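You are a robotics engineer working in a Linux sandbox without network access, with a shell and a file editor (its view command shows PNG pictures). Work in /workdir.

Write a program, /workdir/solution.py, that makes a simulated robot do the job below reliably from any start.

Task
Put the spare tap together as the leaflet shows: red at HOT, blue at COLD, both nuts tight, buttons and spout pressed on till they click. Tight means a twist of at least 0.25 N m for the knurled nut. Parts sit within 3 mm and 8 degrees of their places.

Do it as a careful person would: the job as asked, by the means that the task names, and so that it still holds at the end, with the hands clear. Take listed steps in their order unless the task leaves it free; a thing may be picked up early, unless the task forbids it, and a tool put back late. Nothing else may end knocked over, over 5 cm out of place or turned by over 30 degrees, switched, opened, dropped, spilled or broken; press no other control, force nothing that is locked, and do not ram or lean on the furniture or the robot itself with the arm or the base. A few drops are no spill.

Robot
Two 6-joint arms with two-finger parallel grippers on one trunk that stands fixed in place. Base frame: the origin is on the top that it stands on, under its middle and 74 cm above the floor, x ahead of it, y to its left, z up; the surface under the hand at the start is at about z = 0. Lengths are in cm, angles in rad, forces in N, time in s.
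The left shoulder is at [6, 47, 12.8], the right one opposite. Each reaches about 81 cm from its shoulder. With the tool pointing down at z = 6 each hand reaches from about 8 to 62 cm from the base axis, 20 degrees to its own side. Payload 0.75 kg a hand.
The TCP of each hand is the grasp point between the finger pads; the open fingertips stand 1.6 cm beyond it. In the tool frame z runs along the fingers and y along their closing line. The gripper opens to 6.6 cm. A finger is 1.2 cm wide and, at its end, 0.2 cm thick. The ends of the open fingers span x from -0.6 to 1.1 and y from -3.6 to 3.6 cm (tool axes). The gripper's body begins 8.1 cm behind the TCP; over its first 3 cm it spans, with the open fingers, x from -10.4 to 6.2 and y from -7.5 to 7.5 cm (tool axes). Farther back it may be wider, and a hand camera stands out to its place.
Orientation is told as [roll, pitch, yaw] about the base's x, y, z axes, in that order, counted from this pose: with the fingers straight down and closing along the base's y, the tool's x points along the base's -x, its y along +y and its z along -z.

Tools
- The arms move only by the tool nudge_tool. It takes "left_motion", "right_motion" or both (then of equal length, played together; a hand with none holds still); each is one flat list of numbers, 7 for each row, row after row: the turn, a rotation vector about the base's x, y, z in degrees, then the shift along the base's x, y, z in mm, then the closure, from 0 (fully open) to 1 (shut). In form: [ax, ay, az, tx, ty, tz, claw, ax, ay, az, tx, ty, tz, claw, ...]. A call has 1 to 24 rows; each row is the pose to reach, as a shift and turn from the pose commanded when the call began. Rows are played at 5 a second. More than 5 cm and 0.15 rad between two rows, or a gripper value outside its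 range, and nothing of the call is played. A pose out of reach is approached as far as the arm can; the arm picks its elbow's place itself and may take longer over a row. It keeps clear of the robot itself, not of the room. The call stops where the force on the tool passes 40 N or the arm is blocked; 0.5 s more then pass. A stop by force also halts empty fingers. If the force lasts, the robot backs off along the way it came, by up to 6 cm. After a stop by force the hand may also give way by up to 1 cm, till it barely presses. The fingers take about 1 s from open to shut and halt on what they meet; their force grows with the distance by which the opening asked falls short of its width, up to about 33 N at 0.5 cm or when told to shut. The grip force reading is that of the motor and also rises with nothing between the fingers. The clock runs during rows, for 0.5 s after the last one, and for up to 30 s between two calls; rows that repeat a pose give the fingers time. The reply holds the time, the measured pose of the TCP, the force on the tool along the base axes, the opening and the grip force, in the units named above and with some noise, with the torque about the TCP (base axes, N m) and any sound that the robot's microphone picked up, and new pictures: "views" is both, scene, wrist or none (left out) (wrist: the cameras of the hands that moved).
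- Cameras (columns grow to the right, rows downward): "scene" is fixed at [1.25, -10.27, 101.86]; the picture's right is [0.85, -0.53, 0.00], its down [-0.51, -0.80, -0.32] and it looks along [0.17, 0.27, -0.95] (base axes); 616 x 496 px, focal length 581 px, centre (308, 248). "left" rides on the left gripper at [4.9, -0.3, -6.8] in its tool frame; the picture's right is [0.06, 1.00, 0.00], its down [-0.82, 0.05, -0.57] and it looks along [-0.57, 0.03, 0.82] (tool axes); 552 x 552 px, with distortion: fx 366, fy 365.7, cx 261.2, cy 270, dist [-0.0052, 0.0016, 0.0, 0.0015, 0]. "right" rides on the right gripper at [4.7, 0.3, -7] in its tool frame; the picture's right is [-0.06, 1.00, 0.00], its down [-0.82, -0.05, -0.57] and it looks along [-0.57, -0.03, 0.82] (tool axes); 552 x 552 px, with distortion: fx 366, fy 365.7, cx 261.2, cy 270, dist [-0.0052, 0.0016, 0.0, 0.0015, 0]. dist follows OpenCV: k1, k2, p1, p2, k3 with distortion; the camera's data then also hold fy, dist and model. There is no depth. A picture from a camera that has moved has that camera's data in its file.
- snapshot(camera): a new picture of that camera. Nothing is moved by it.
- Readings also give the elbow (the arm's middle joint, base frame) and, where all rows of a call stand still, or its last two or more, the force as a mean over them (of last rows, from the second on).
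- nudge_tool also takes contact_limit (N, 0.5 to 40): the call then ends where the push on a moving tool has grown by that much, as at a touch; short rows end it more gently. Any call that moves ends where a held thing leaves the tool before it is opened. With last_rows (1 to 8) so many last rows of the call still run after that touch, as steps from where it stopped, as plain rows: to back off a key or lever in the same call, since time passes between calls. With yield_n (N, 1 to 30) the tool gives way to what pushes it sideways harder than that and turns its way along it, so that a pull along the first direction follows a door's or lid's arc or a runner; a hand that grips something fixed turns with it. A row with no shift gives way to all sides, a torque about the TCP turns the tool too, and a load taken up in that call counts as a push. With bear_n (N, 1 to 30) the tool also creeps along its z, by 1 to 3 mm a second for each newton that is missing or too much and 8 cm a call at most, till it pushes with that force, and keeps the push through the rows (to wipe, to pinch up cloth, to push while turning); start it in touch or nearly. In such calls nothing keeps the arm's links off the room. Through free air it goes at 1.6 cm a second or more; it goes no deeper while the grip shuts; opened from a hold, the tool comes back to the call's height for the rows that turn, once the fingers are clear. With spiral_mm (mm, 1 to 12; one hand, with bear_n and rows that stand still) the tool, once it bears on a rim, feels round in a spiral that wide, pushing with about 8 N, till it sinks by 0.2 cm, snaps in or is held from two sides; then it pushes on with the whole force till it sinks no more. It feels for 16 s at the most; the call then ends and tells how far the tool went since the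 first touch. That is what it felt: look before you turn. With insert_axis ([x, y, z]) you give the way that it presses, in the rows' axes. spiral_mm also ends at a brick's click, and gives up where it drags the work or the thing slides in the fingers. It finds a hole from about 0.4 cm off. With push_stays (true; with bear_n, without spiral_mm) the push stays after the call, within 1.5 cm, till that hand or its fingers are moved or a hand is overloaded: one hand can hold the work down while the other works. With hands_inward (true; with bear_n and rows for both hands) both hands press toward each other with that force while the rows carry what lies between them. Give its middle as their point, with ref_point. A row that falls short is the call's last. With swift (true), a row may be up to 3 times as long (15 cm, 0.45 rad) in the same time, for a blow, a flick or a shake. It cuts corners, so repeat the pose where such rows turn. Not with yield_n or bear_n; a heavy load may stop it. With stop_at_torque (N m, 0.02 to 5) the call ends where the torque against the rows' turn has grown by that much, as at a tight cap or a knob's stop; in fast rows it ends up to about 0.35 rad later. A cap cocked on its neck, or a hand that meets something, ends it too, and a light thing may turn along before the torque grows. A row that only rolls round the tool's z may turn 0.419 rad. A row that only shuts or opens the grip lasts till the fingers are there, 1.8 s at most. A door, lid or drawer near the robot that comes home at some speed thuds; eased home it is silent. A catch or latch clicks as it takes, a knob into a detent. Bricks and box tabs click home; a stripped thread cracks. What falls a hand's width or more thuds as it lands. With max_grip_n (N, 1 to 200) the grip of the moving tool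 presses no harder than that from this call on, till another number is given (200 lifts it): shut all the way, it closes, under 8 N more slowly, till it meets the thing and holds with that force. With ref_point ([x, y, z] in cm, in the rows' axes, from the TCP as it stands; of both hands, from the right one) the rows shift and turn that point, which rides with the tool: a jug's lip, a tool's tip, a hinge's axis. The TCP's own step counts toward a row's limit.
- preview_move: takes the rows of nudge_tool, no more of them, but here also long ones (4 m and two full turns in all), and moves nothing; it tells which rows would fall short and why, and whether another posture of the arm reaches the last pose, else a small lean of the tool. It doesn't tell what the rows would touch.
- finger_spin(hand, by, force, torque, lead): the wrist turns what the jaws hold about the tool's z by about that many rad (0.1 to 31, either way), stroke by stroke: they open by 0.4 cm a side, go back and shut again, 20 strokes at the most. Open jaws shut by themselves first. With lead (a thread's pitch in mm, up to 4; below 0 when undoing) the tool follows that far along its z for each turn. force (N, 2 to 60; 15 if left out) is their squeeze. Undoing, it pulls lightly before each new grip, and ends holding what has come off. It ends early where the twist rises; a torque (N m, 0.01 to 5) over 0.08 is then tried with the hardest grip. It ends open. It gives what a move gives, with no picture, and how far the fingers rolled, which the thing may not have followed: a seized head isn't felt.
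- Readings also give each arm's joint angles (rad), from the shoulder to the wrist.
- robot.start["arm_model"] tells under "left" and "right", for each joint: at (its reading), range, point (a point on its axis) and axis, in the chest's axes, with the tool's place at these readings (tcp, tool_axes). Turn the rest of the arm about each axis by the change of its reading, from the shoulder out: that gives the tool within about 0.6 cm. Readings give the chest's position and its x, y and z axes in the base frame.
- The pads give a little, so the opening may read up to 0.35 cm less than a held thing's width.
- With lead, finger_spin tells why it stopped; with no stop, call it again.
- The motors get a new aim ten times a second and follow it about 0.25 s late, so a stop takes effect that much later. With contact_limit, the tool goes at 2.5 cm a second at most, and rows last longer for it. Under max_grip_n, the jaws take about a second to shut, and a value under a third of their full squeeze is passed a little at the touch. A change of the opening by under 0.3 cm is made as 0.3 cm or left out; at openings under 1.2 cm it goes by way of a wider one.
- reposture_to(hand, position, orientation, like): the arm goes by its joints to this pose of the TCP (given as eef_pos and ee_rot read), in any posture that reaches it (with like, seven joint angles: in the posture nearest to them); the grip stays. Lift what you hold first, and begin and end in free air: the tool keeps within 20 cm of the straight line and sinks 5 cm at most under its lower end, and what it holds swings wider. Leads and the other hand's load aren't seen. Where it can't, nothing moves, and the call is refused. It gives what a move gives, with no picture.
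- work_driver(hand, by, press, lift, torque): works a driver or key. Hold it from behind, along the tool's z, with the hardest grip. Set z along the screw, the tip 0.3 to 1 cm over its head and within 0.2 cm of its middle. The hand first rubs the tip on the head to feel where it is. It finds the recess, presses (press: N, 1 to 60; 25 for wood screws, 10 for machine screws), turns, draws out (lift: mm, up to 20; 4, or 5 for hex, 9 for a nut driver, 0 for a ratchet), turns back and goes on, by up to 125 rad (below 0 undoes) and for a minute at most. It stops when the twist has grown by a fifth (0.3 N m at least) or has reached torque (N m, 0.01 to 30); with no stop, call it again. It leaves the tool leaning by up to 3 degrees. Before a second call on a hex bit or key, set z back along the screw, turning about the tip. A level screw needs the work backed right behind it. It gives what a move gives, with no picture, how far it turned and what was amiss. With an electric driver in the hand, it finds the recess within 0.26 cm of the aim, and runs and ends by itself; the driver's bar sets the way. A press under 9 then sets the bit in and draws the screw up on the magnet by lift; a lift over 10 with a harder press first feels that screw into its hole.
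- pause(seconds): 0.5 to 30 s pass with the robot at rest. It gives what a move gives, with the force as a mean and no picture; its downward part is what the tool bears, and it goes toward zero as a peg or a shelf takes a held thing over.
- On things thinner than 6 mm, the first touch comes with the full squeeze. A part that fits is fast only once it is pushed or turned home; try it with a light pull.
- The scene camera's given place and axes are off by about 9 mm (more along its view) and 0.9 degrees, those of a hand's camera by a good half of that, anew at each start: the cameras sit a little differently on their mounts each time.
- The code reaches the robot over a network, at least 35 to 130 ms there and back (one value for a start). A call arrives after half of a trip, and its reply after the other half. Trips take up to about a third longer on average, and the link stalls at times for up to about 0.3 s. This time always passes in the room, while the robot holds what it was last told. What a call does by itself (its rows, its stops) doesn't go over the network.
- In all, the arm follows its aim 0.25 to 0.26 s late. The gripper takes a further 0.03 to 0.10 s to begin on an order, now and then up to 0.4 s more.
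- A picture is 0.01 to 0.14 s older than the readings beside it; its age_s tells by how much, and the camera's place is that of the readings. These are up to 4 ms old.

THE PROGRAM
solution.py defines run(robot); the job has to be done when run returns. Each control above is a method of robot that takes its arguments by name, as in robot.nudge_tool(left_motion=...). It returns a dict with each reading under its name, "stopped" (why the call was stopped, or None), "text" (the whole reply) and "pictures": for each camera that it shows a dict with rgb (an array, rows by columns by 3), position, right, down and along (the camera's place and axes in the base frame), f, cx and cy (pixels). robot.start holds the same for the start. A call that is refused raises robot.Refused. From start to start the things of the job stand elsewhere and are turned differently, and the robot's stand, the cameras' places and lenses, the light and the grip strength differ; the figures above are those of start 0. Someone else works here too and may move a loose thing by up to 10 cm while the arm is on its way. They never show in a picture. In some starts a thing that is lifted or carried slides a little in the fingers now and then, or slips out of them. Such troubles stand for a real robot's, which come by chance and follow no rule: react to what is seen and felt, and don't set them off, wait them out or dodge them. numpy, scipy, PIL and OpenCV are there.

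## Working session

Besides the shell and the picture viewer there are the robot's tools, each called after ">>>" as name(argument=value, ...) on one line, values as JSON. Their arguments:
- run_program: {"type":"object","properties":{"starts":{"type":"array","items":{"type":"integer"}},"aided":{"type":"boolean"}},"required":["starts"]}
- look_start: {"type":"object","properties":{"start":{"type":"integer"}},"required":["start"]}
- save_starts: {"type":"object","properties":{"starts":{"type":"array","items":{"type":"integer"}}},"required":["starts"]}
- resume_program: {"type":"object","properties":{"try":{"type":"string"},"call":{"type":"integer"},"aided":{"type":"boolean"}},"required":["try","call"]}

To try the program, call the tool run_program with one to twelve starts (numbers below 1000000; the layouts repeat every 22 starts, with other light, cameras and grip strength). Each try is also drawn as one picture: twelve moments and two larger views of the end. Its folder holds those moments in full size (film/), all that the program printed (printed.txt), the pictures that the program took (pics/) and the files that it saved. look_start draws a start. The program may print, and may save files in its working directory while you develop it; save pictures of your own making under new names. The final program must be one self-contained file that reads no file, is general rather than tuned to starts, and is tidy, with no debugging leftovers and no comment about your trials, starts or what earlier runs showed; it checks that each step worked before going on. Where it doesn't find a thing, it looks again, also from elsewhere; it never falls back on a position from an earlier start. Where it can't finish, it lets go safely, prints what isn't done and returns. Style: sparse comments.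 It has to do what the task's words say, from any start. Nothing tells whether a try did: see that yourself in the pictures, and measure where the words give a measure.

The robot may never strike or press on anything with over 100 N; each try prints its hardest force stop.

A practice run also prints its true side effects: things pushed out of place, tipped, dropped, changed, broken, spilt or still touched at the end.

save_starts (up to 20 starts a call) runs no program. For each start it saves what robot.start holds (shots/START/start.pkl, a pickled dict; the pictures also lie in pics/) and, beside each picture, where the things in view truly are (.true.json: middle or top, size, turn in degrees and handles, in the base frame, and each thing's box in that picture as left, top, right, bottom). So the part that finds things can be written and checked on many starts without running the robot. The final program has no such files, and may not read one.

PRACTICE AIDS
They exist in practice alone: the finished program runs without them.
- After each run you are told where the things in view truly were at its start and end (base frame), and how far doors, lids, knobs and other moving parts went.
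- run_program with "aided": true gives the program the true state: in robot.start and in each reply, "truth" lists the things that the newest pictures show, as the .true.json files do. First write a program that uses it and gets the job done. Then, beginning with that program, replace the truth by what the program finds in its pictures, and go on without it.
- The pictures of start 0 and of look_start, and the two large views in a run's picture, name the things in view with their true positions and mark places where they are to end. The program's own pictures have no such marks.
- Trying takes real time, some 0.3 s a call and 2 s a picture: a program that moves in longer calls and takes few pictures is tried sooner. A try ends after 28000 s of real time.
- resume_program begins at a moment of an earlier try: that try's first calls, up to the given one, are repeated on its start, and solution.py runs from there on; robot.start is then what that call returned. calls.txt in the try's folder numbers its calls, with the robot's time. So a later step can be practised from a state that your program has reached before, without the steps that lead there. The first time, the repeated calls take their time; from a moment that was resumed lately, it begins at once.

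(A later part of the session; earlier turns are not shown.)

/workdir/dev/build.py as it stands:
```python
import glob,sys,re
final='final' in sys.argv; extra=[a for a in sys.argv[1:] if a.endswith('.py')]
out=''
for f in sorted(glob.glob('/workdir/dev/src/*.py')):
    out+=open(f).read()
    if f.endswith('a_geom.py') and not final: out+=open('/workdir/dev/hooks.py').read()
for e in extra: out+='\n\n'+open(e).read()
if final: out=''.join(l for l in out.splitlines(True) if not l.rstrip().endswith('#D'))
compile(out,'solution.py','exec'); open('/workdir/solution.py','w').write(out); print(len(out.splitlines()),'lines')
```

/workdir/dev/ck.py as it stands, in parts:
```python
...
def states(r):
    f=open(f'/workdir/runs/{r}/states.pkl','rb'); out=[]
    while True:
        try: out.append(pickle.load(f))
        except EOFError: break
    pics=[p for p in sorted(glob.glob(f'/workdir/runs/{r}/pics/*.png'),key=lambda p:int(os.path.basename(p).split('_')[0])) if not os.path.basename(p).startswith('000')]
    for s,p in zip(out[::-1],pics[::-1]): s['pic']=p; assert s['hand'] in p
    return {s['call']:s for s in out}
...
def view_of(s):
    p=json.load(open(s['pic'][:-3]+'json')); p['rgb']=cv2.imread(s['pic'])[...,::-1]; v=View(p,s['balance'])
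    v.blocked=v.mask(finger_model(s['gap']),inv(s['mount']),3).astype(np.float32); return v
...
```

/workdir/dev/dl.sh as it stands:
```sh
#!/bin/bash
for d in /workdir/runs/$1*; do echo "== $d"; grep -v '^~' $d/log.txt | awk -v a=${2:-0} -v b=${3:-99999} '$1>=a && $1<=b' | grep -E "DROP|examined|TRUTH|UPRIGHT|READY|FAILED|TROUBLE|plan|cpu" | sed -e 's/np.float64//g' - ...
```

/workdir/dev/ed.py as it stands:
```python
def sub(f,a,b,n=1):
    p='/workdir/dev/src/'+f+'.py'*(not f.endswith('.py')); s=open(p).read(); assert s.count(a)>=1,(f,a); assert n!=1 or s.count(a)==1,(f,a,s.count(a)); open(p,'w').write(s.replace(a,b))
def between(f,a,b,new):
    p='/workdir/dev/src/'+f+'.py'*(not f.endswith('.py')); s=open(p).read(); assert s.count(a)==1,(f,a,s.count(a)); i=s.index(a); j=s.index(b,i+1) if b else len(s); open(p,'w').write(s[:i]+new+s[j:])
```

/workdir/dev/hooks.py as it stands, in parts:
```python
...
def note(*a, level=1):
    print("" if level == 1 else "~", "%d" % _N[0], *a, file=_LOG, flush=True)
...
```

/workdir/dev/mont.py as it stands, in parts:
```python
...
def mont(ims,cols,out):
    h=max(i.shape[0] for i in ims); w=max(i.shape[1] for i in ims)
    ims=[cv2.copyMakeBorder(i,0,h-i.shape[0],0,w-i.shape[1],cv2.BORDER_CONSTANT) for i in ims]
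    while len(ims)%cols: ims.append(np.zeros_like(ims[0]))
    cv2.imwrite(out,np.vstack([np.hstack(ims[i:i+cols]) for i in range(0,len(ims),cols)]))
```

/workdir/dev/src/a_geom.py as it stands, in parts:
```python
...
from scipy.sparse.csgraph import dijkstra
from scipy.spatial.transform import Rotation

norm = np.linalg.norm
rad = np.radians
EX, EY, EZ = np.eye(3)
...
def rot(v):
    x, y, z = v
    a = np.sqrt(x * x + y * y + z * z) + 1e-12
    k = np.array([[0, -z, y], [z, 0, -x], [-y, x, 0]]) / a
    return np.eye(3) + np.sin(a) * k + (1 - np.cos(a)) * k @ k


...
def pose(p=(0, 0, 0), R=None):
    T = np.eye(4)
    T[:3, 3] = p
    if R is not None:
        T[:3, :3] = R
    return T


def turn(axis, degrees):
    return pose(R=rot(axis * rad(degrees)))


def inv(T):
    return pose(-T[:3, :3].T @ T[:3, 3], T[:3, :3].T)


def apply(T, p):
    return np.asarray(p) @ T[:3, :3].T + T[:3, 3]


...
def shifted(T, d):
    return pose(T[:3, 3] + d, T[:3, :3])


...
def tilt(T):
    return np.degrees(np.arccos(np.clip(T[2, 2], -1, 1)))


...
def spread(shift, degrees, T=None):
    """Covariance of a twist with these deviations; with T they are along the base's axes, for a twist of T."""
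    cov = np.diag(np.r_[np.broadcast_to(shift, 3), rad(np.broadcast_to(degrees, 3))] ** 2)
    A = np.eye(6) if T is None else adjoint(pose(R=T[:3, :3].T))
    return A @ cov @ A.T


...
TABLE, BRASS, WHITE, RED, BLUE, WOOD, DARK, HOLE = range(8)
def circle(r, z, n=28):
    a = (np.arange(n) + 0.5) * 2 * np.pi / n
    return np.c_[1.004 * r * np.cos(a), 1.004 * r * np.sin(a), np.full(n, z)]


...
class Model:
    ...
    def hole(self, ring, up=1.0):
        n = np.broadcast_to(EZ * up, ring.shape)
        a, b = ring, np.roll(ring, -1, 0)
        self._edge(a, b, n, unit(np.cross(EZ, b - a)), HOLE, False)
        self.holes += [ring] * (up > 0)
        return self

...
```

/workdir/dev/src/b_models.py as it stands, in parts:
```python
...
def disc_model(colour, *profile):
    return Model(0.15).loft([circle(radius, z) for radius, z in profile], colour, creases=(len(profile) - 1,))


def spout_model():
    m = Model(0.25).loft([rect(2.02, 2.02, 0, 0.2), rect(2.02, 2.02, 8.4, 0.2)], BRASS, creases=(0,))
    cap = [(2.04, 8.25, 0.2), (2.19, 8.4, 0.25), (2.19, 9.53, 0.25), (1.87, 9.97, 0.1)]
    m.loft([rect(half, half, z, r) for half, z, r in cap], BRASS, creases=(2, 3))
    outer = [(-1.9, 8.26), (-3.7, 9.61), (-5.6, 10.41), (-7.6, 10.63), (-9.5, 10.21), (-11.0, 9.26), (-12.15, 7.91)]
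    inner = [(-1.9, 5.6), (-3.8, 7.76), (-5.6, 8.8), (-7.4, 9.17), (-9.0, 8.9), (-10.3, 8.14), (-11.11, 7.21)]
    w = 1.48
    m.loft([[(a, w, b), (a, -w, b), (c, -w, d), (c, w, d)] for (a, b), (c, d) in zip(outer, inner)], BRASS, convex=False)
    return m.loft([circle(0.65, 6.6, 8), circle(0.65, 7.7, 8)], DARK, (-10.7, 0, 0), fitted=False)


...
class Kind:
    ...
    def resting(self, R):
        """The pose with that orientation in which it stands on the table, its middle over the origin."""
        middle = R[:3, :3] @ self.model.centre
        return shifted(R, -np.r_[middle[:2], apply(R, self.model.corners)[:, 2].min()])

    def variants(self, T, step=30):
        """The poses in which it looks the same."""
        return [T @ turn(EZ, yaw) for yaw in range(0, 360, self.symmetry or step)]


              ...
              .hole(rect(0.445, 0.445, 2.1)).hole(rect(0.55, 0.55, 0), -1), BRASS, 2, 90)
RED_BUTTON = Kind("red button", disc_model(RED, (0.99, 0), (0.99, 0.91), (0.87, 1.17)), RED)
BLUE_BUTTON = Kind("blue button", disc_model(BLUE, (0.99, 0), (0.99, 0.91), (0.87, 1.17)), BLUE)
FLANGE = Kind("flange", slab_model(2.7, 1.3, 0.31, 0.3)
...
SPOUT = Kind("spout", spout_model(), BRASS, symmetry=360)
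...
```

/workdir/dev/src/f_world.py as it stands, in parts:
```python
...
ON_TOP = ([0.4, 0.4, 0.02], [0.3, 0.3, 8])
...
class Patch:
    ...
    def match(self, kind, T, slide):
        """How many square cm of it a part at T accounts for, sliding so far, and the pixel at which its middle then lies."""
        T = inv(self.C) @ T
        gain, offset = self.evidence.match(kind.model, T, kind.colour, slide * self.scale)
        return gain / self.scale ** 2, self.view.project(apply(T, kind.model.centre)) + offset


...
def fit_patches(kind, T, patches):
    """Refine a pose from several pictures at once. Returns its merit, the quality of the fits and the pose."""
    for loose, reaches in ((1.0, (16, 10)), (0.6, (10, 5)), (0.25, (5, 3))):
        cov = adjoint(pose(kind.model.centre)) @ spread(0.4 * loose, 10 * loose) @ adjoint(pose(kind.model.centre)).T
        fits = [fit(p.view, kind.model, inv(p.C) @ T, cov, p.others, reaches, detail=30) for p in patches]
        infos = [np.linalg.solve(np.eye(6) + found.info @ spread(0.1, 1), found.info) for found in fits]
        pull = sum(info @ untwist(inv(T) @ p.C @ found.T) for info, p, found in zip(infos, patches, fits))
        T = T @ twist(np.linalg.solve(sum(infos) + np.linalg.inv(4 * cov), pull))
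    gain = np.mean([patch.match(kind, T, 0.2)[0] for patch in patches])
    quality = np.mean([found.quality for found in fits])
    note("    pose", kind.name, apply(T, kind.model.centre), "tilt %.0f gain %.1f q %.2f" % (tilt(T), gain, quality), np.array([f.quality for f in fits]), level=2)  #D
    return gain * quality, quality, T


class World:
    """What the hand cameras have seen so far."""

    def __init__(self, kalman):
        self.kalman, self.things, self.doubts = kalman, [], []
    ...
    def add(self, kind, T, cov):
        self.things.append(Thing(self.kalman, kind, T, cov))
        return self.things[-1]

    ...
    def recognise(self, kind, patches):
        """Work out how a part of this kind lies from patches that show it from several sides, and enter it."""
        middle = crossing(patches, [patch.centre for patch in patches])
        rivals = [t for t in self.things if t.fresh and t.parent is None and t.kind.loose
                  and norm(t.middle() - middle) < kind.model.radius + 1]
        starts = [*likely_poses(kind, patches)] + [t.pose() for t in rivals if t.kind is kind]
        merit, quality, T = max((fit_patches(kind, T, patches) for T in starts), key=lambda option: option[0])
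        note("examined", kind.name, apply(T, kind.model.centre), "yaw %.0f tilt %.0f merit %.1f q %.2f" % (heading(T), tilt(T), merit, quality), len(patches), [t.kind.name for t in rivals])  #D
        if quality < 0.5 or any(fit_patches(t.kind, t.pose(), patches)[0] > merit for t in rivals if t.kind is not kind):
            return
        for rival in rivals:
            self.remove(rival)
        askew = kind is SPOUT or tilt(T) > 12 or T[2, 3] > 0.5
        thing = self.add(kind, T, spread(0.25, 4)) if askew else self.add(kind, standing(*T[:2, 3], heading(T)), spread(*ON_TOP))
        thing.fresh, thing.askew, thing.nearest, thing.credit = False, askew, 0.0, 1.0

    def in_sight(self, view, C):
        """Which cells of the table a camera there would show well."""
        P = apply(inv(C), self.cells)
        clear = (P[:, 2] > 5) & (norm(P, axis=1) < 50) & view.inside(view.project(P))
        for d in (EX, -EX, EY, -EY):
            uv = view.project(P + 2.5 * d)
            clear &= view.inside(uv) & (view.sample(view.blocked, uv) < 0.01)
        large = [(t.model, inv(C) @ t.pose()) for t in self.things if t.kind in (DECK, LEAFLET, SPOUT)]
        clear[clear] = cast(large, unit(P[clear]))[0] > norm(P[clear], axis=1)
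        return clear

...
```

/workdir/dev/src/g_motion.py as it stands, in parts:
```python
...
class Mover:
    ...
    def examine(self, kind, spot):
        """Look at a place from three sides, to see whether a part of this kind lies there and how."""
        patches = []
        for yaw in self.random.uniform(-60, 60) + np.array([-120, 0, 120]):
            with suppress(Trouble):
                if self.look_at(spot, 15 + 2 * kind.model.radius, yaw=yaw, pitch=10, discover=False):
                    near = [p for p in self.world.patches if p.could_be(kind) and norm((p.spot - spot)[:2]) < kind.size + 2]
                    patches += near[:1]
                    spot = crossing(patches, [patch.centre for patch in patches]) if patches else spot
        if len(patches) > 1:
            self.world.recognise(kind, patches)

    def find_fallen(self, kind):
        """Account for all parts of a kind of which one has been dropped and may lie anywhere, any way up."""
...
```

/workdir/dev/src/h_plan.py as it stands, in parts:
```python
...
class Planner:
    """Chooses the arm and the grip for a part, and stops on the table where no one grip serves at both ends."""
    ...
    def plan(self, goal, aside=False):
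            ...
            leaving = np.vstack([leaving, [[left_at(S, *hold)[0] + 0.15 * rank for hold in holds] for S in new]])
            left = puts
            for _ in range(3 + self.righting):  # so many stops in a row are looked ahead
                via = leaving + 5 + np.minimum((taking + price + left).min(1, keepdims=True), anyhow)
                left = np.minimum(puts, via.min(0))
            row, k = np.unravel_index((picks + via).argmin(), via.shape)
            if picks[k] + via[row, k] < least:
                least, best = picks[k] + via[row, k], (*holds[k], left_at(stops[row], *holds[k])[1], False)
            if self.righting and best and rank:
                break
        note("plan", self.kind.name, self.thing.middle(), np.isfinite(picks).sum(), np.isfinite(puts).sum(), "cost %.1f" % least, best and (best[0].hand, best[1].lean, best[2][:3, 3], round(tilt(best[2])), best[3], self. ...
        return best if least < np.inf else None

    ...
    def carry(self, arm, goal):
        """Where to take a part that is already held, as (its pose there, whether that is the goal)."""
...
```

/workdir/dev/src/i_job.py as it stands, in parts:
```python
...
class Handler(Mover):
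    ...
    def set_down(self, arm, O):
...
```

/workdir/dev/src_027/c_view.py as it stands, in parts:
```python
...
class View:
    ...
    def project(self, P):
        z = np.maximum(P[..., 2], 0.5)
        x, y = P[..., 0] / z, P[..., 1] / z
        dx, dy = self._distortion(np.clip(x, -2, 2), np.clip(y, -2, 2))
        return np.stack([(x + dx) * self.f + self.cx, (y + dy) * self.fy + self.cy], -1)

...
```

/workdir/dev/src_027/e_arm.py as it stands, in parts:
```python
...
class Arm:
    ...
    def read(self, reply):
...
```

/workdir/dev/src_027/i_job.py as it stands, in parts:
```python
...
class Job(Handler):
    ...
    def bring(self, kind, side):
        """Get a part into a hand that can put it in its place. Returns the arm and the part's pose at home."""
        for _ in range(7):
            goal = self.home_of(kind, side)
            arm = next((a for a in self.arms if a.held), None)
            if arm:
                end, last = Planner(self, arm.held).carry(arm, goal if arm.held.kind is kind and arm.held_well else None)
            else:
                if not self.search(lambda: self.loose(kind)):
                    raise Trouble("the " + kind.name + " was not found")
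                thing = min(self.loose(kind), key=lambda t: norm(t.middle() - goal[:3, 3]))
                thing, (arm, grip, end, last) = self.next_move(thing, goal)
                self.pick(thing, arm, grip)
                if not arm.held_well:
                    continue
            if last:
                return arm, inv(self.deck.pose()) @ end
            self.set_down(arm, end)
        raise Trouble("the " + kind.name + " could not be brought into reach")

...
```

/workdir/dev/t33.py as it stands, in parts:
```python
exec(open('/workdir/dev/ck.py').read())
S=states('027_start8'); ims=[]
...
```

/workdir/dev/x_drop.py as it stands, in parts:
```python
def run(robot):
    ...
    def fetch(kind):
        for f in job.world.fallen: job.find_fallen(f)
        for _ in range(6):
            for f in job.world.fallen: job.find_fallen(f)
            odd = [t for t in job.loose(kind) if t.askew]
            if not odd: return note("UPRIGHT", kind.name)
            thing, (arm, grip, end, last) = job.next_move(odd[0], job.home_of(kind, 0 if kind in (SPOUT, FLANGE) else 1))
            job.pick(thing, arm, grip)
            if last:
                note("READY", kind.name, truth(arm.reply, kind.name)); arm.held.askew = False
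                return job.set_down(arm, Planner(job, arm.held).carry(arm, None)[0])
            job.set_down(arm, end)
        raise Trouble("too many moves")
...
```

View /workdir/pics/m1.png

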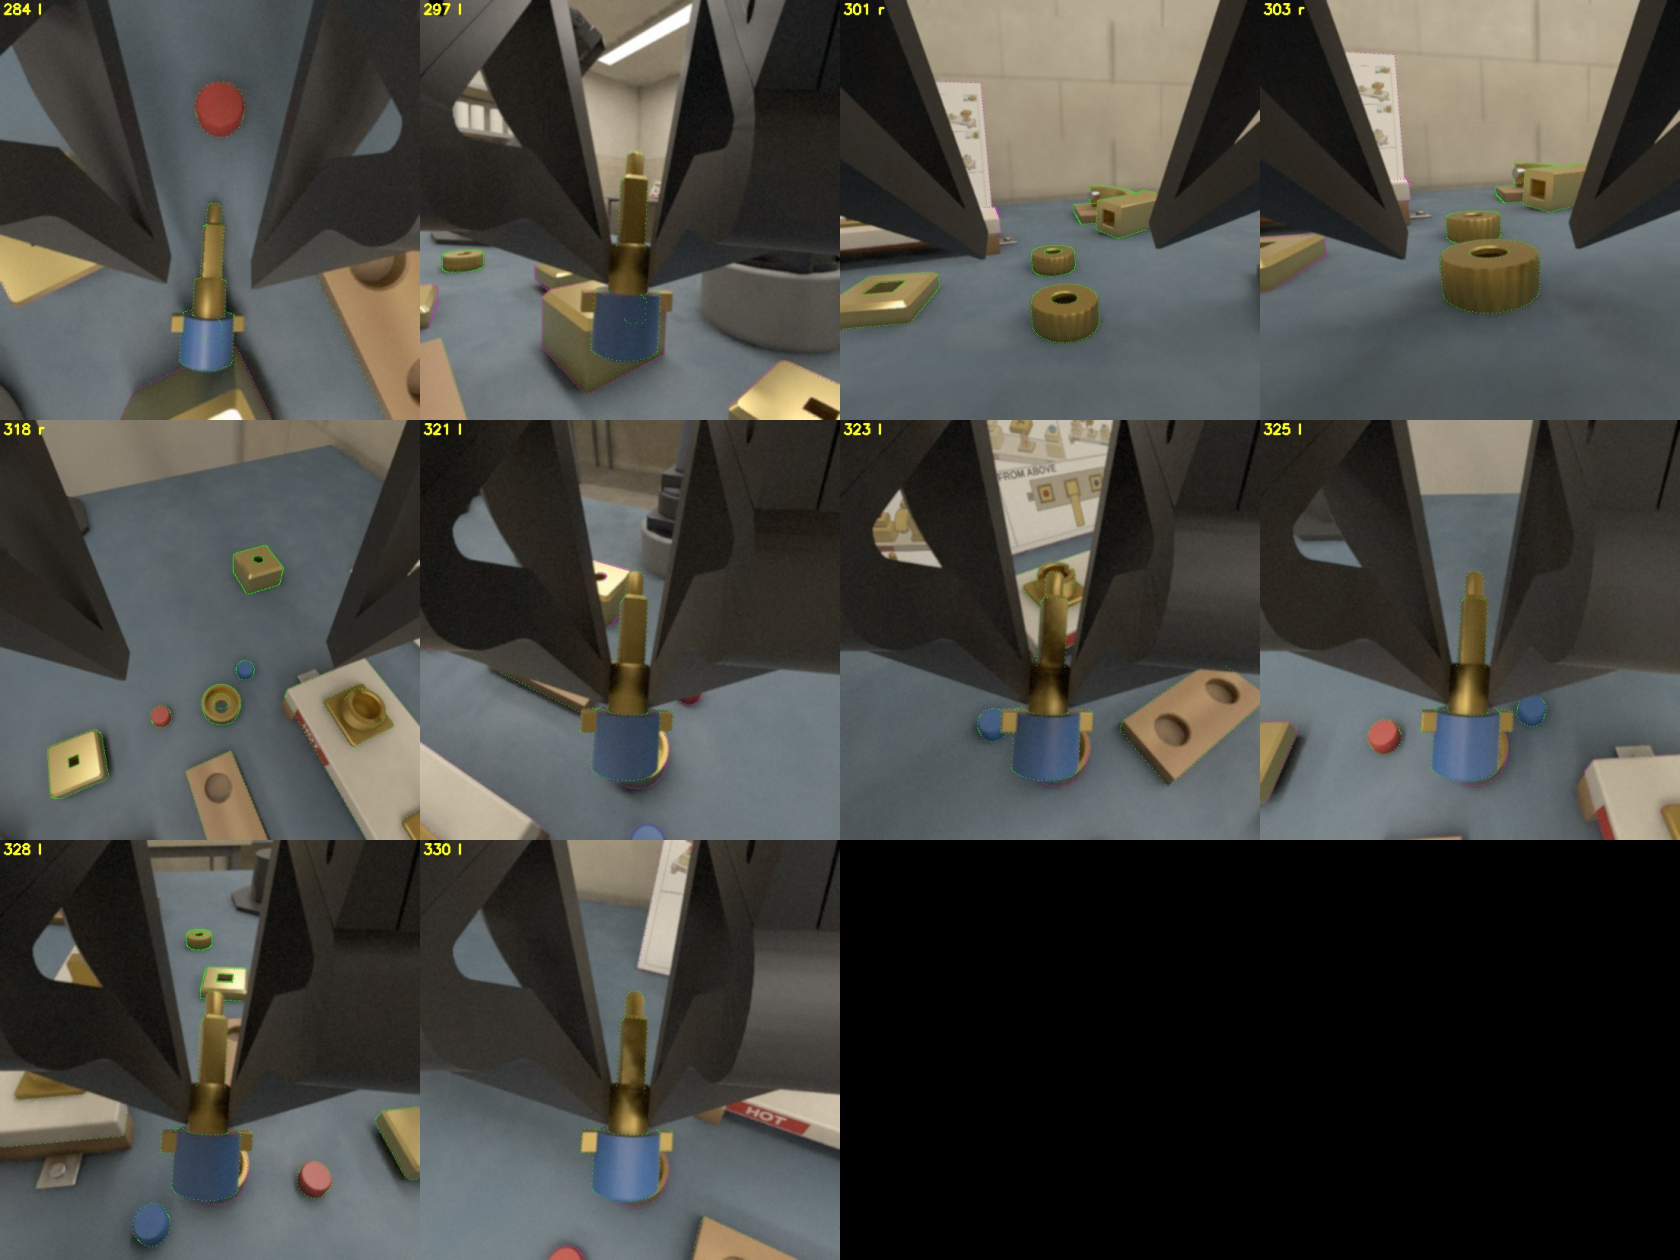

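```bash
cd /workdir; cat > dev/t34.py <<'EOF'
exec(open('/workdir/dev/ck.py').read())
ims=[]
for r,name,calls in (('030_start10','red button',(274,280)),('030_start8','red button',(712,723)),('030_start8','red button',(750,762))):
    S=states(r)
    for c in S:
        if calls[0]<=c<=calls[1]:
            s=S[c]; v=view_of(s); t=[t for t in s['truth'] if t['name']==name]
            if not t: continue
            uv=v.project(apply(inv(s['camera']),np.array(t[0]['centre'],float))).astype(int)
            im=(255*(np.clip(v.rgb[...,::-1],0,255)/255.)**.7).astype('uint8'); im=cv2.copyMakeBorder(im,70,70,70,70,0)
            cr=cv2.resize(im[uv[1]:uv[1]+140,uv[0]:uv[0]+140][::-1,::-1],(280,280),interpolation=cv2.INTER_CUBIC); cv2.putText(cr,str(c),(4,18),0,.6,(0,255,255),2); ims.append(cr)
mont(ims[:18],6,'/workdir/pics/m1.png')
EOF
python dev/t34.py; grep "  pose red" runs/030_start10/log.txt runs/030_start8/log.txt | cut -c1-160
```

```text
runs/030_start10/log.txt:~ 280     pose red button [6.77 0.67 1.06] tilt 4 gain 2.4 q 0.72 [0.82 0.65 0.68]
runs/030_start10/log.txt:~ 280     pose red button [6.77 0.66 1.04] tilt 23 gain 2.3 q 0.71 [0.84 0.62 0.67]
runs/030_start10/log.txt:~ 280     pose red button [6.75 0.87 1.28] tilt 50 gain 2.4 q 0.52 [0.74 0.39 0.43]
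runs/030_start10/log.txt:~ 280     pose red button [6.75 0.72 1.03] tilt 93 gain 2.3 q 0.61 [0.71 0.54 0.59]
runs/030_start10/log.txt:~ 280     pose red button [6.64 0.59 0.91] tilt 128 gain 2.4 q 0.66 [0.81 0.58 0.58]
runs/030_start10/log.txt:~ 280     pose red button [6.73 0.67 0.89] tilt 158 gain 2.3 q 0.62 [0.77 0.54 0.55]
runs/030_start10/log.txt:~ 280     pose red button [6.75 0.68 0.9 ] tilt 175 gain 2.3 q 0.72 [0.77 0.71 0.66]
runs/030_start10/log.txt:~ 280     pose red button [6.77 0.65 1.02] tilt 4 gain 2.3 q 0.69 [0.8  0.64 0.64]
runs/030_start8/log.txt:~ 718     pose red button [34.51 -4.48  4.98] tilt 2 gain 3.6 q 0.59 [0.52 0.6  0.64]
runs/030_start8/log.txt:~ 718     pose red button [34.52 -4.5   4.81] tilt 22 gain 3.6 q 0.60 [0.74 0.5  0.56]
runs/030_start8/log.txt:~ 718     pose red button [34.48 -4.59  4.88] tilt 51 gain 3.5 q 0.57 [0.56 0.59 0.57]
runs/030_start8/log.txt:~ 718     pose red button [34.44 -4.48  4.94] tilt 96 gain 3.2 q 0.54 [0.47 0.56 0.58]
runs/030_start8/log.txt:~ 718     pose red button [34.51 -4.51  4.89] tilt 131 gain 3.5 q 0.62 [0.6  0.61 0.64]
runs/030_start8/log.txt:~ 718     pose red button [34.53 -4.56  4.68] tilt 159 gain 3.6 q 0.69 [0.8  0.63 0.64]
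runs/030_start8/log.txt:~ 718     pose red button [34.51 -4.48  4.56] tilt 180 gain 3.6 q 0.68 [0.64 0.66 0.73]
runs/030_start8/log.txt:~ 756     pose red button [17.9   6.15  0.79] tilt 4 gain 4.1 q 0.65 [0.63 0.67 0.63]
runs/030_start8/log.txt:~ 756     pose red button [17.91  6.12  0.73] tilt 21 gain 4.0 q 0.65 [0.63 0.62 0.69]
runs/030_start8/log.txt:~ 756     pose red button [17.95  6.22  0.73] tilt 45 gain 3.9 q 0.64 [0.7  0.6  0.62]
runs/030_start8/log.txt:~ 756     pose red button [17.92  6.14  0.93] tilt 91 gain 3.2 q 0.49 [0.38 0.58 0.53]
runs/030_start8/log.txt:~ 756     pose red button [17.87  6.13  0.69] tilt 133 gain 3.9 q 0.64 [0.58 0.56 0.77]
runs/030_start8/log.txt:~ 756     pose red button [17.85  6.17  0.64] tilt 156 gain 4.0 q 0.72 [0.65 0.75 0.76]
runs/030_start8/log.txt:~ 756     pose red button [17.91  6.14  0.51] tilt 178 gain 4.1 q 0.79 [0.78 0.83 0.77]
runs/030_start8/log.txt:~ 756     pose red button [17.95  6.13  0.95] tilt 98 gain 3.1 q 0.47 [0.31 0.36 0.73]
```

View /workdir/pics/m1.png

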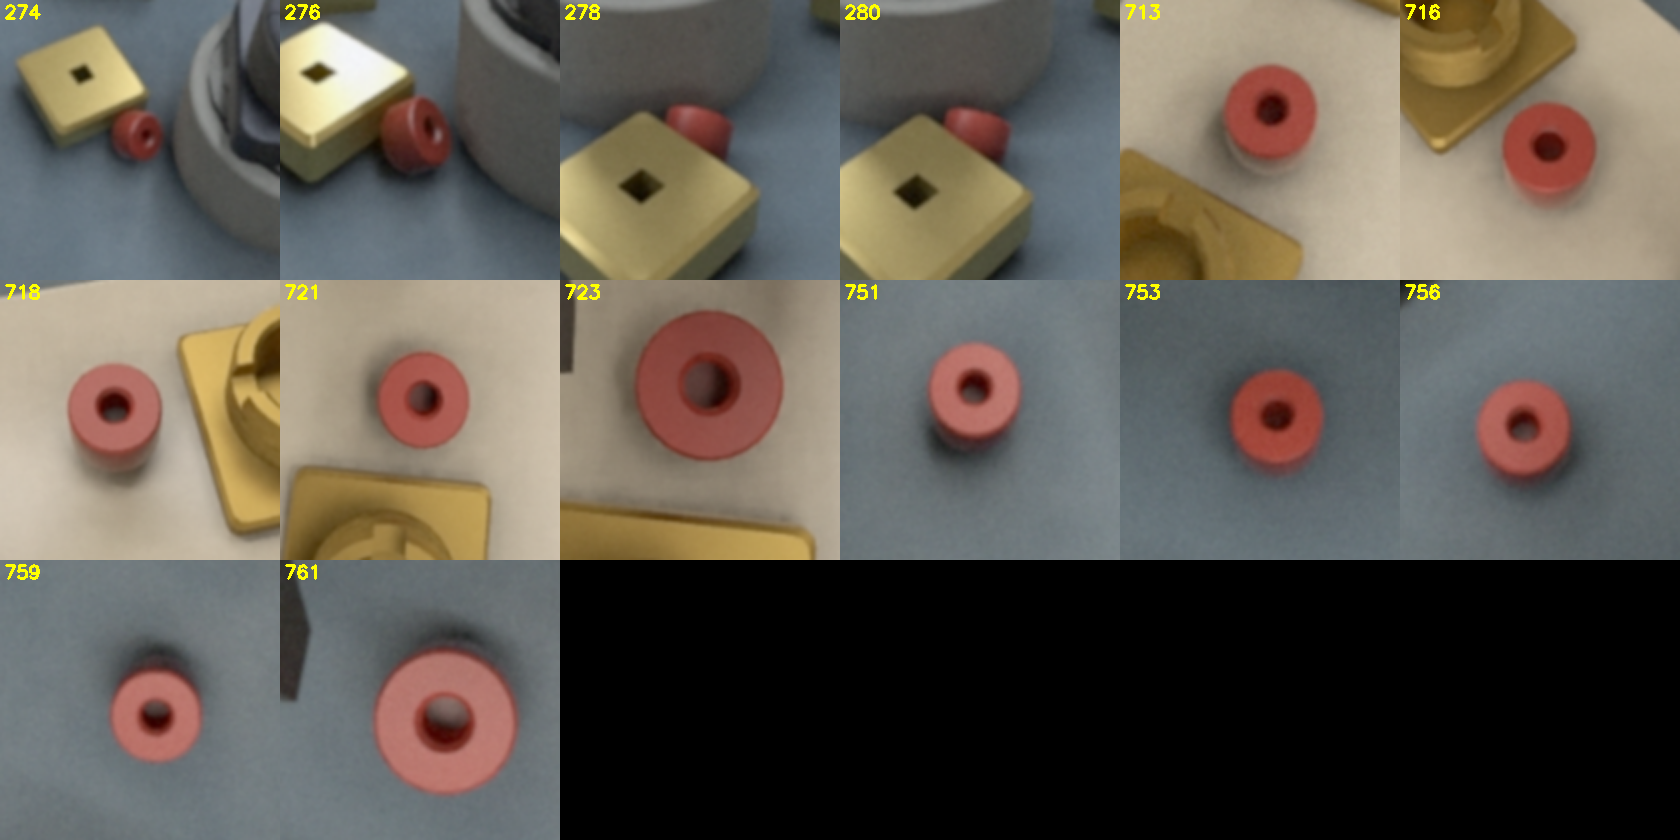

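```bash
cd /workdir; cat > /tmp/e2.py <<'EOF'
exec(open('/workdir/dev/ed.py').read())
sub('a_geom','from scipy.spatial.transform','from scipy.spatial import ConvexHull\nfrom scipy.spatial.transform')
sub('b_models','''def spout_model():''','''def button_model(colour):
    return disc_model(colour, (0.99, 0), (0.99, 0.91), (0.87, 1.17)).hole(circle(0.36, 0, 16), -1)


def spout_model():''')
sub('b_models','disc_model(RED, (0.99, 0), (0.99, 0.91), (0.87, 1.17))','button_model(RED)')
sub('b_models','disc_model(BLUE, (0.99, 0), (0.99, 0.91), (0.87, 1.17))','button_model(BLUE)')
sub('b_models','''    def variants(self''','''    def settled(self, T):
        """The pose in which it rests on the table close to T; None where T is propped on something."""
        faces, down, middle = ConvexHull(self.model.corners).equations, -T[2, :3], apply(T, self.model.centre)
        for face in faces[np.argsort(-faces @ np.r_[self.model.centre, 1]), :3]:
            if face @ down > np.cos(rad(12)):
                rest = shifted(self.resting(pose(R=T[:3, :3] @ rot(np.cross(face, down)))), middle * [1, 1, 0])
                return rest if norm(apply(rest, self.model.centre) - middle) < 0.5 else None
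        return None

    def variants(self''')
sub('f_world','''        merit, quality, T = max((fit_patches(kind, T, patches) for T in starts), key=lambda option: option[0])
''','''        T, centre = best_fit(kind, starts, patches)[2], pose(kind.model.centre)
        starts = [T @ centre @ turn(EX, flip) @ turn(EZ, roll) @ inv(centre)
                  for flip in (0, 180) for roll in range(0, kind.symmetry or 1, 45)]
        merit, quality, T = best_fit(kind, starts, patches)
''')
sub('f_world','''    return gain * quality, quality, T

''','''    return gain * quality, quality, T


def best_fit(kind, starts, patches):
    return max((fit_patches(kind, T, patches) for T in starts), key=lambda option: option[0])

''')
between('f_world','''        askew = kind is SPOUT or''','''    def in_sight''','''        rest = kind.settled(T)
        thing = self.add(kind, T, spread(0.25, 4)) if rest is None else self.add(kind, rest, spread(*ON_TOP, rest))
        thing.askew = rest is None or tilt(rest) > 1 or kind is SPOUT
        thing.fresh, thing.nearest, thing.credit = False, 0.0, 1.0
        note("  ->", rest is not None, thing.askew, thing.middle(), "%.0f" % tilt(thing.pose()))  #D

''')
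sub('g_motion','15 + 2 * kind.model.radius','12 + 2 * kind.model.radius')
sub('h_plan','if self.righting and best and rank:','if self.righting and least < np.inf and rank:')
s=open('/workdir/dev/x_drop.py').read()
s=s.replace('''        for f in job.world.fallen: job.find_fallen(f)
        for _ in range(6):
''','''        for _ in range(7):
            for a in job.arms:
                if a.held: job.set_down(a, Planner(job, a.held).carry(a, None)[0])
''')
open('/workdir/dev/x_drop.py','w').write(s)
EOF
python /tmp/e2.py; sed -i 's/DROP|/DROP|  ->|/' dev/dl.sh; echo "[NUT, COVER, HANDLE, RED_BUTTON, BLUE_BUTTON, BLUE_CARTRIDGE, FLANGE, SPOUT]" > dev/DROPS; python dev/build.py dev/x_drop.py
```

```text
2436 lines
```

>>> run_program(starts=[0,4,5,9], aided=true)

```text
start 0: the program ran to its end; ended at 1077 s after 514 calls; force stops 0; side effects: none; picture: runs/031_start0/film.png
truly, at the start (base frame, cm): red cartridge middle [14.1, 32.8, 3.2], turned 42.0 degrees; valve cover middle [43.0, 20.9, 1.7], turned -93.0 degrees; square handle middle [16.1, 22.0, 1.1], turned 5.0 degrees; blue cartridge middle [42.9, 29.1, 3.2], turned -32.0 degrees; valve cover middle [51.2, 46.7, 1.7], turned -111.0 degrees; square handle middle [34.9, 36.5, 1.1], turned 139.0 degrees; spout flange middle [16.3, -5.7, 0.7], turned 72.0 degrees; knurled nut middle [13.0, 2.6, 0.8], turned 42.0 degrees; red button middle [37.5, 26.3, 0.6], turned 93.0 degrees; knurled nut middle [26.0, -9.1, 0.8], turned 59.0 degrees; blue button middle [22.5, 32.9, 0.6], turned 128.0 degrees; tap spout middle [38.2, -7.7, 4.3], turned 172.0 degrees; cartridge stand middle [21.5, 12.0, 0.7], turned -90.0 degrees; leaflet middle [59.6, 13.2, 13.3], turned -93.0 degrees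; spout stand middle [37.7, -22.0, 1.7], turned -90.0 degrees
truly, at the end (base frame, cm): red cartridge middle [14.1, 32.8, 3.2], turned 42.0 degrees; valve cover middle [9.2, 12.1, 1.7], turned -121.0 degrees; square handle middle [18.1, -1.5, 1.1], turned 119.0 degrees; blue cartridge middle [27.9, 12.6, 0.8], turned 167.0 degrees; valve cover middle [51.2, 46.7, 1.7], turned -111.0 degrees; square handle middle [34.9, 36.5, 1.1], turned 139.0 degrees; spout flange middle [11.2, -8.0, 0.7], turned -12.0 degrees; knurled nut middle [4.9, 8.0, 0.8], turned 52.0 degrees; red button middle [24.0, 0.1, 0.6], turned -119.0 degrees; knurled nut middle [11.9, 1.5, 0.8], turned -89.0 degrees; blue button middle [23.9, -7.4, 0.6], turned -71.0 degrees; tap spout middle [8.9, -20.9, 2.1], turned 9.0 degrees; cartridge stand middle [21.5, 12.2, 0.7], turned -90.0 degrees; spout stand middle [37.7, -22.0, 1.7], turned -90.0 degrees; leaflet middle [59.6, 13.2, 13.3], turned -93.0 degrees

start 4: the program ran to its end; ended at 1357 s after 645 calls; force stops 0; side effects: none; picture: runs/031_start4/film.png
truly, at the start (base frame, cm): red cartridge middle [27.6, 3.3, 3.2], turned -70.0 degrees; valve cover middle [42.4, -3.1, 1.7], turned -90.0 degrees; square handle middle [29.7, 29.6, 1.1], turned 101.0 degrees; blue cartridge middle [19.6, -7.1, 3.2], turned -122.0 degrees; valve cover middle [42.3, 21.4, 1.7], turned -168.0 degrees; square handle middle [8.2, 24.4, 1.1], turned 29.0 degrees; spout flange middle [11.7, -17.9, 0.7], turned 169.0 degrees; knurled nut middle [11.3, -3.3, 0.8], turned 15.0 degrees; red button middle [16.1, 21.2, 0.6], turned -54.0 degrees; knurled nut middle [20.5, -13.3, 0.8], turned -173.0 degrees; blue button middle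 [21.6, 17.3, 0.6], turned 47.0 degrees; tap spout middle [29.1, -29.0, 2.1], turned 59.0 degrees; cartridge stand middle [21.5, 7.0, 0.7], turned -90.0 degrees; spout stand middle [37.7, -27.0, 1.7], turned -90.0 degrees; leaflet middle [60.0, -0.5, 13.3], turned -94.0 degrees
truly, at the end (base frame, cm): red cartridge middle [27.6, 3.3, 3.2], turned -70.0 degrees; valve cover middle [42.4, -3.1, 1.7], turned -90.0 degrees; square handle middle [29.7, 29.6, 1.1], turned 101.0 degrees; blue cartridge middle [17.0, -1.9, 3.2], turned 69.0 degrees; valve cover middle [42.3, 21.4, 1.7], turned -168.0 degrees; square handle middle [12.7, 17.5, 1.1], turned 129.0 degrees; spout flange middle [9.2, 11.6, 0.7], turned 59.0 degrees; knurled nut middle [9.0, -7.5, 0.8], turned 86.0 degrees; red button middle [13.8, 4.7, 0.6], turned -2.0 degrees; knurled nut middle [19.0, -14.1, 0.8], turned -161.0 degrees; blue button middle [21.1, -1.5, 0.6], turned -67.0 degrees; tap spout middle [20.9, -30.1, 2.6], turned -30.0 degrees; cartridge stand middle [21.5, 6.9, 0.7], turned -90.0 degrees; spout stand middle [37.7, -27.0, 1.7], turned -90.0 degrees

start 5: the program ran to its end; ended at 1360 s after 662 calls; force stops 0; side effects: none; picture: runs/031_start5/film.png
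truly, at the start (base frame, cm): red cartridge middle [42.6, 10.0, 3.2], turned 49.0 degrees; valve cover middle [27.7, 30.5, 1.7], turned 95.0 degrees; square handle middle [21.8, 43.4, 1.1], turned 2.0 degrees; blue cartridge middle [28.8, 5.9, 3.2], turned 22.0 degrees; valve cover middle [38.6, 25.1, 1.7], turned 145.0 degrees; spout flange middle [21.4, -19.8, 0.7], turned -130.0 degrees; knurled nut middle [12.3, 13.7, 0.8], turned -142.0 degrees; red button middle [18.8, 21.8, 0.6], turned 6.0 degrees; knurled nut middle [21.8, -8.8, 0.8], turned 133.0 degrees; blue button middle [13.9, 21.0, 0.6], turned 102.0 degrees; tap spout middle [27.8, -34.7, 2.1], turned 91.0 degrees; spout stand middle [37.7, -22.0, 1.7], turned -90.0 degrees; cartridge stand middle [21.5, 12.0, 0.7], turned -90.0 degrees; leaflet middle [60.4, 6.0, 13.3], turned -87.0 degrees
truly, at the end (base frame, cm): red cartridge middle [13.0, 7.4, 3.2], turned 30.0 degrees; valve cover middle [27.7, 30.5, 1.7], turned 95.0 degrees; square handle middle [21.8, 43.4, 1.1], turned 2.0 degrees; blue cartridge middle [8.7, -6.4, 3.2], turned -115.0 degrees; valve cover middle [6.4, 12.5, 1.7], turned -76.0 degrees; square handle middle [42.1, 38.8, 1.1], turned 77.0 degrees; spout flange middle [35.5, 8.8, 5.0], turned -179.0 degrees; knurled nut middle [17.1, -3.0, 0.8], turned 112.0 degrees; red button middle [20.6, -0.2, 1.0], turned 129.0 degrees; knurled nut middle [25.0, -8.1, 0.8], turned 109.0 degrees; blue button middle [11.7, 0.2, 0.6], turned -32.0 degrees; tap spout middle [14.2, -21.3, 2.1], turned -131.0 degrees; cartridge stand middle [21.5, 12.0, 0.7], turned -90.0 degrees; spout stand middle [37.7, -22.0, 1.7], turned -90.0 degrees

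start 9: the program ran to its end; ended at 1707 s after 794 calls; force stops 0; side effects: none; picture: runs/031_start9/film.png
truly, at the start (base frame, cm): red cartridge middle [29.7, -12.3, 3.2], turned 94.0 degrees; valve cover middle [28.4, 27.5, 1.7], turned -113.0 degrees; square handle middle [20.2, 32.5, 1.1], turned 73.0 degrees; blue cartridge middle [51.7, 6.8, 3.2], turned -104.0 degrees; valve cover middle [48.5, 49.5, 1.7], turned 22.0 degrees; square handle middle [33.7, 44.7, 1.1], turned 10.0 degrees; spout flange middle [26.5, -23.4, 0.7], turned -17.0 degrees; knurled nut middle [11.4, 11.2, 0.8], turned -60.0 degrees; red button middle [32.9, 18.8, 0.6], turned -94.0 degrees; knurled nut middle [17.6, -4.4, 0.8], turned 52.0 degrees; blue button middle [20.0, 27.0, 0.6], turned -112.0 degrees; tap spout middle [45.0, -12.3, 2.6], turned 20.0 degrees; cartridge stand middle [26.5, 17.0, 0.7], turned -90.0 degrees; spout stand middle [42.7, -17.0, 1.7], turned -90.0 degrees; leaflet middle [65.4, 21.2, 13.3], turned -91.0 degrees
truly, at the end (base frame, cm): red cartridge middle [29.7, -12.3, 3.2], turned 94.0 degrees; valve cover middle [9.1, 21.0, 1.7], turned 179.0 degrees; square handle middle [26.5, 0.1, 1.1], turned 121.0 degrees; blue cartridge middle [18.2, -4.0, 3.2], turned -121.0 degrees; valve cover middle [48.5, 49.5, 1.7], turned 22.0 degrees; square handle middle [33.7, 44.7, 1.1], turned 10.0 degrees; spout flange middle [12.7, 2.6, 0.7], turned 120.0 degrees; knurled nut middle [11.4, 11.2, 0.8], turned -60.0 degrees; red button middle [20.8, 6.1, 0.6], turned -88.0 degrees; knurled nut middle [13.3, -4.7, 2.0], turned -90.0 degrees; blue button middle [20.8, 0.0, 0.6], turned -149.0 degrees; tap spout middle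 [8.9, -16.6, 2.1], turned -110.0 degrees; cartridge stand middle [26.5, 16.4, 0.7], turned -90.0 degrees; spout stand middle [42.6, -17.1, 1.7], turned -90.0 degrees
```

```bash
cd /workdir; cat > dev/dl.py <<'EOF'
import sys,glob,re,numpy as np
for d in sorted(glob.glob('/workdir/runs/'+sys.argv[1]+'*')):
    print('==',d[-12:],open(d+'/printed.txt').read()[-300:]); out=''; est=None; lastt=None
    for l in open(d+'/log.txt'):
        if l[0]=='~': continue
        c,_,l=l.strip().partition(' '); l=l.strip().replace('np.float64','')
        if l.startswith('DROP'): out+='\n%s %s:'%(c,l[5:l.index('[')].strip()); lastt=None
        elif l.startswith('examined'):
            m=re.match(r'examined (.*?) \[(.*?)\] yaw \S+ tilt (\S+) merit (\S+) q (\S+)',l); est=np.array(m[2].split(),float); e=m; fl='rej'
        elif l.startswith('->'): fl='flat' if l.split()[1]=='True' else 'prop'
        elif l.startswith('TRUTH'):
            T=eval(l[6:]); t=min(T,key=lambda t:np.linalg.norm(t[1]-est)) if T else None
            out+=' | %s %s t%s/%s z%.1f e%.1f m%s q%s %s'%(c,e[1][:4],e[3],t and t[3],est[2],np.linalg.norm(t[1]-est) if t else 99,e[4],e[5],fl)
        elif l.startswith('plan'):
            m=re.match(r"plan (.*?) \[.*\] (\d+) \d+ cost (\S+) \('(.)\w+', (\S+), array\(.*\), (\d+), (\w)",l)
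            s=' P(%s %s)'%(m[1][:4],'inf n=%s'%m[2] if m[3]=='inf' else '%s%s>%s%s'%(m[4],m[5],m[6],'!'*(m[7]=='T')))
            if not out.endswith(s): out+=s
        elif l.startswith('TROUBLE'):
            if l!=lastt: out+=' [%s %s]'%(c,l[8:].replace('the ',''))
            lastt=l
        elif l.startswith(('UPRIGHT','READY','FAILED')): out+=' '+l.split()[0]
    print(out.strip())
EOF
python dev/dl.py 031
```

```text
== s/031_start0 
54 red button stand: | 65 red  t86/85 z0.9 e0.2 m3.3 q0.94 flat P(red  l46>11) | 100 red  t1/0 z0.6 e0.0 m3.7 q0.93 flat UPRIGHT
119 spout table: | 130 spou t90/89 z2.3 e0.3 m64.5 q0.81 flat P(spou r45>0!) READY
173 cover table: | 189 cove t179/180 z1.5 e0.4 m30.9 q0.92 flat P(cove l-144>90) | 222 cove t90/90 z2.5 e0.2 m26.9 q0.90 flat P(cove l38>0) | 261 cove t1/0 z1.6 e0.3 m32.4 q0.93 flat UPRIGHT
279 flange table: | 290 flan t1/0 z0.8 e0.2 m27.3 q0.95 flat UPRIGHT
307 nut table: | 316 nut t0/0 z0.8 e0.2 m11.1 q0.92 flat | 325 nut t89/90 z2.2 e0.3 m10.0 q0.96 flat P(nut r46>11) | 355 nut t0/0 z1.0 e0.2 m12.0 q0.95 flat UPRIGHT
370 blue cartridge stand: | 380 blue t101/100 z0.8 e0.1 m7.4 q0.87 flat P(blue inf n=0) [382 no grip was found for blue cartridge] P(blue inf n=0) FAILED
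405 handle table: | 419 hand t48/48 z1.9 e0.2 m20.7 q0.89 flat P(hand r0>0) | 453 hand t1/0 z1.1 e0.1 m18.6 q0.85 flat UPRIGHT
467 blue button stand: | 481 blue t90/90 z1.0 e0.3 m2.8 q0.87 flat P(blue l-54>11) | 514 blue t0/0 z0.6 e0.1 m3.4 q0.92 flat UPRIGHT
== s/031_start4 
[38 no pick] FAILED
55 red button stand: | 66 red  t91/90 z1.0 e0.4 m3.2 q0.95 flat P(red  l46>11) | 105 red  t0/0 z0.6 e0.3 m3.6 q0.94 flat UPRIGHT
122 spout part: | 132 spou t80/80 z2.5 e0.2 m64.7 q0.76 prop P(spou r45>0!) READY
176 blue button table: | 189 blue t85/85 z0.9 e0.2 m2.3 q0.92 flat P(blue r90>90) | 224 blue t86/85 z0.9 e0.2 m2.8 q0.90 flat P(blue r-54>11) | 260 blue t0/0 z0.6 e0.1 m3.4 q0.91 flat UPRIGHT
273 flange deck: | 282 flan t84/180 z2.4 e28.2 m-2.2 q0.16 rej | 289 flan t91/180 z2.3 e27.5 m-2.1 q0.18 rej | 296 flan t94/180 z4.3 e22.6 m-5.6 q0.19 rej | 307 flan t179/180 z4.7 e0.2 m21.9 q0.83 prop P(flan l-144>90) | 342 flan t90/90 z2.8 e0.3 m14.9 q0.76 flat P(flan l-46>0) | 377 flan t1/0 z0.8 e0.2 m24.5 q0.94 flat UPRIGHT
396 blue cartridge stand: | 414 blue t100/100 z2.2 e0.2 m6.6 q0.83 prop P(blue r90>90) | 453 blue t99/98 z0.8 e0.2 m7.3 q0.84 flat P(blue r54>11) | 490 blue t0/0 z3.1 e0.1 m3.3 q0.81 flat UPRIGHT
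508 handle part: | 523 hand t87/0 z1.4 e32.2 m0.3 q0.25 rej | 540 hand t0/0 z1.1 e0.3 m15.5 q0.86 flat UPRIGHT
558 nut table: | 567 nut t0/0 z1.0 e0.2 m11.0 q0.91 flat | 576 nut t177/180 z0.9 e0.1 m10.0 q0.83 flat P(nut l136>101) | 614 nut t91/90 z2.2 e0.3 m9.3 q0.87 flat P(nut r38>0) | 645 nut t0/0 z1.0 e0.2 m11.2 q0.94 flat UPRIGHT
== s/031_start5 
62 blue button table: | 76 blue t91/90 z0.8 e0.4 m2.9 q0.92 flat P(blue r90>101) | 112 blue t85/85 z1.0 e0.6 m3.6 q0.95 flat P(blue r46>11) | 143 blue t0/0 z0.5 e0.4 m3.4 q0.92 flat UPRIGHT [153 arm was stopped]
173 nut table: | 187 nut t179/180 z0.9 e0.6 m10.8 q0.92 flat | 194 nut t0/0 z1.0 e0.5 m10.9 q0.92 flat P(nut r136>101) | 228 nut t90/90 z2.1 e0.6 m9.9 q0.92 flat P(nut r-54>11) | 259 nut t0/0 z1.0 e0.6 m11.3 q0.92 flat UPRIGHT
272 red button table: UPRIGHT
290 flange deck: | 300 flan t132/173 z3.5 e2.0 m10.8 q0.69 prop P(flan inf n=0) P(red  l0>0) P(flan inf n=0) P(red  l0>0) [325 red button is not where it was] | 332 red  t86/85 z0.9 e0.6 m3.2 q0.95 flat P(flan inf n=0) P(blue l0>0) P(flan inf n=0) [364 no grip was found for flange] P(flan inf n=0) FAILED
382 blue cartridge part: | 392 blue t99/98 z0.8 e0.5 m7.1 q0.82 flat P(blue l-90>90) | 426 blue t98/97 z0.7 e0.6 m7.1 q0.85 flat P(blue r54>11) | 465 blue t0/0 z3.1 e0.6 m5.5 q0.90 flat UPRIGHT [465 no pick] FAILED
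479 spout part: | 490 spou t101/101 z3.0 e0.7 m49.5 q0.91 prop P(spou r-90>90) | 525 nut t169/0 z2.7 e18.9 m3.4 q0.22 rej | 532 nut t0/0 z1.0 e0.7 m11.3 q0.92 flat | 539 spou t89/89 z2.1 e0.7 m60.0 q0.82 flat P(spou r-55>0!) READY
583 cover part: | 594 blue t0/0 z0.5 e0.6 m3.0 q0.86 flat | 603 cove t152/152 z2.6 e0.5 m34.3 q0.91 prop P(cove l-136>90) | 634 cove t90/90 z2.6 e0.5 m28.3 q0.86 flat P(cove l38>0) [650 arm was stopped] | 662 cove t0/0 z1.6 e0.5 m23.0 q0.91 flat UPRIGHT
== s/031_start9 
52 handle stand: | 64 hand t0/0 z2.5 e0.3 m20.1 q0.90 prop P(hand l0>0!) READY
105 flange stand: | 118 flan t180/180 z0.8 e0.4 m22.2 q0.91 flat P(flan r-144>90) | 152 flan t180/180 z0.8 e0.3 m22.9 q0.89 flat P(flan l-144>90) | 183 flan t90/90 z2.7 e0.2 m16.3 q0.75 flat P(flan l-62>11) | 218 flan t0/0 z0.8 e0.2 m20.2 q0.88 flat UPRIGHT
238 spout deck: | 250 spou t129/128 z4.5 e0.3 m64.6 q0.92 flat P(spou r-77>90) | 280 spou t89/89 z2.2 e0.3 m76.7 q0.90 flat P(spou r-64>0!) READY
315 nut deck: | 342 nut t179/180 z0.9 e0.2 m9.0 q0.86 flat P(nut inf n=0) P(blue l8>0) P(nut inf n=0) [377 no grip was found for nut] P(nut inf n=0) FAILED
402 red button part: | 420 red  t178/180 z0.5 e0.2 m3.4 q0.91 flat P(red  l-144>101) | 457 red  t86/85 z0.9 e0.2 m3.1 q0.94 flat P(red  l46>11) | 489 red  t1/0 z0.6 e0.3 m3.6 q0.91 flat UPRIGHT
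502 cover table: | 513 cove t90/90 z2.6 e0.3 m31.4 q0.91 flat P(cove l-62>11) | 544 cove t0/0 z1.6 e0.2 m30.3 q0.97 flat UPRIGHT
560 blue cartridge table: | 579 blue t105/104 z1.0 e0.3 m7.6 q0.88 flat P(blue l54>11) | 618 blue t0/0 z3.2 e0.2 m4.7 q0.90 flat UPRIGHT
630 blue button deck: | 645 blue t178/180 z0.6 e0.3 m3.0 q0.88 flat P(blue l-144>101) [649 there is no room to take blue button] P(blue inf n=2) P(nut l-144>90) | 691 nut t90/90 z2.2 e0.4 m9.4 q0.93 flat P(blue inf n=0) [693 no grip was found for blue button] P(blue r-144>101) | 728 blue t85/85 z0.9 e0.3 m2.9 q0.90 flat P(blue r-90>90) | 758 blue t91/90 z0.8 e0.3 m2.6 q0.87 flat P(blue l38>11) | 794 blue t0/0 z0.5 e0.2 m3.4 q0.92 flat UPRIGHT
```

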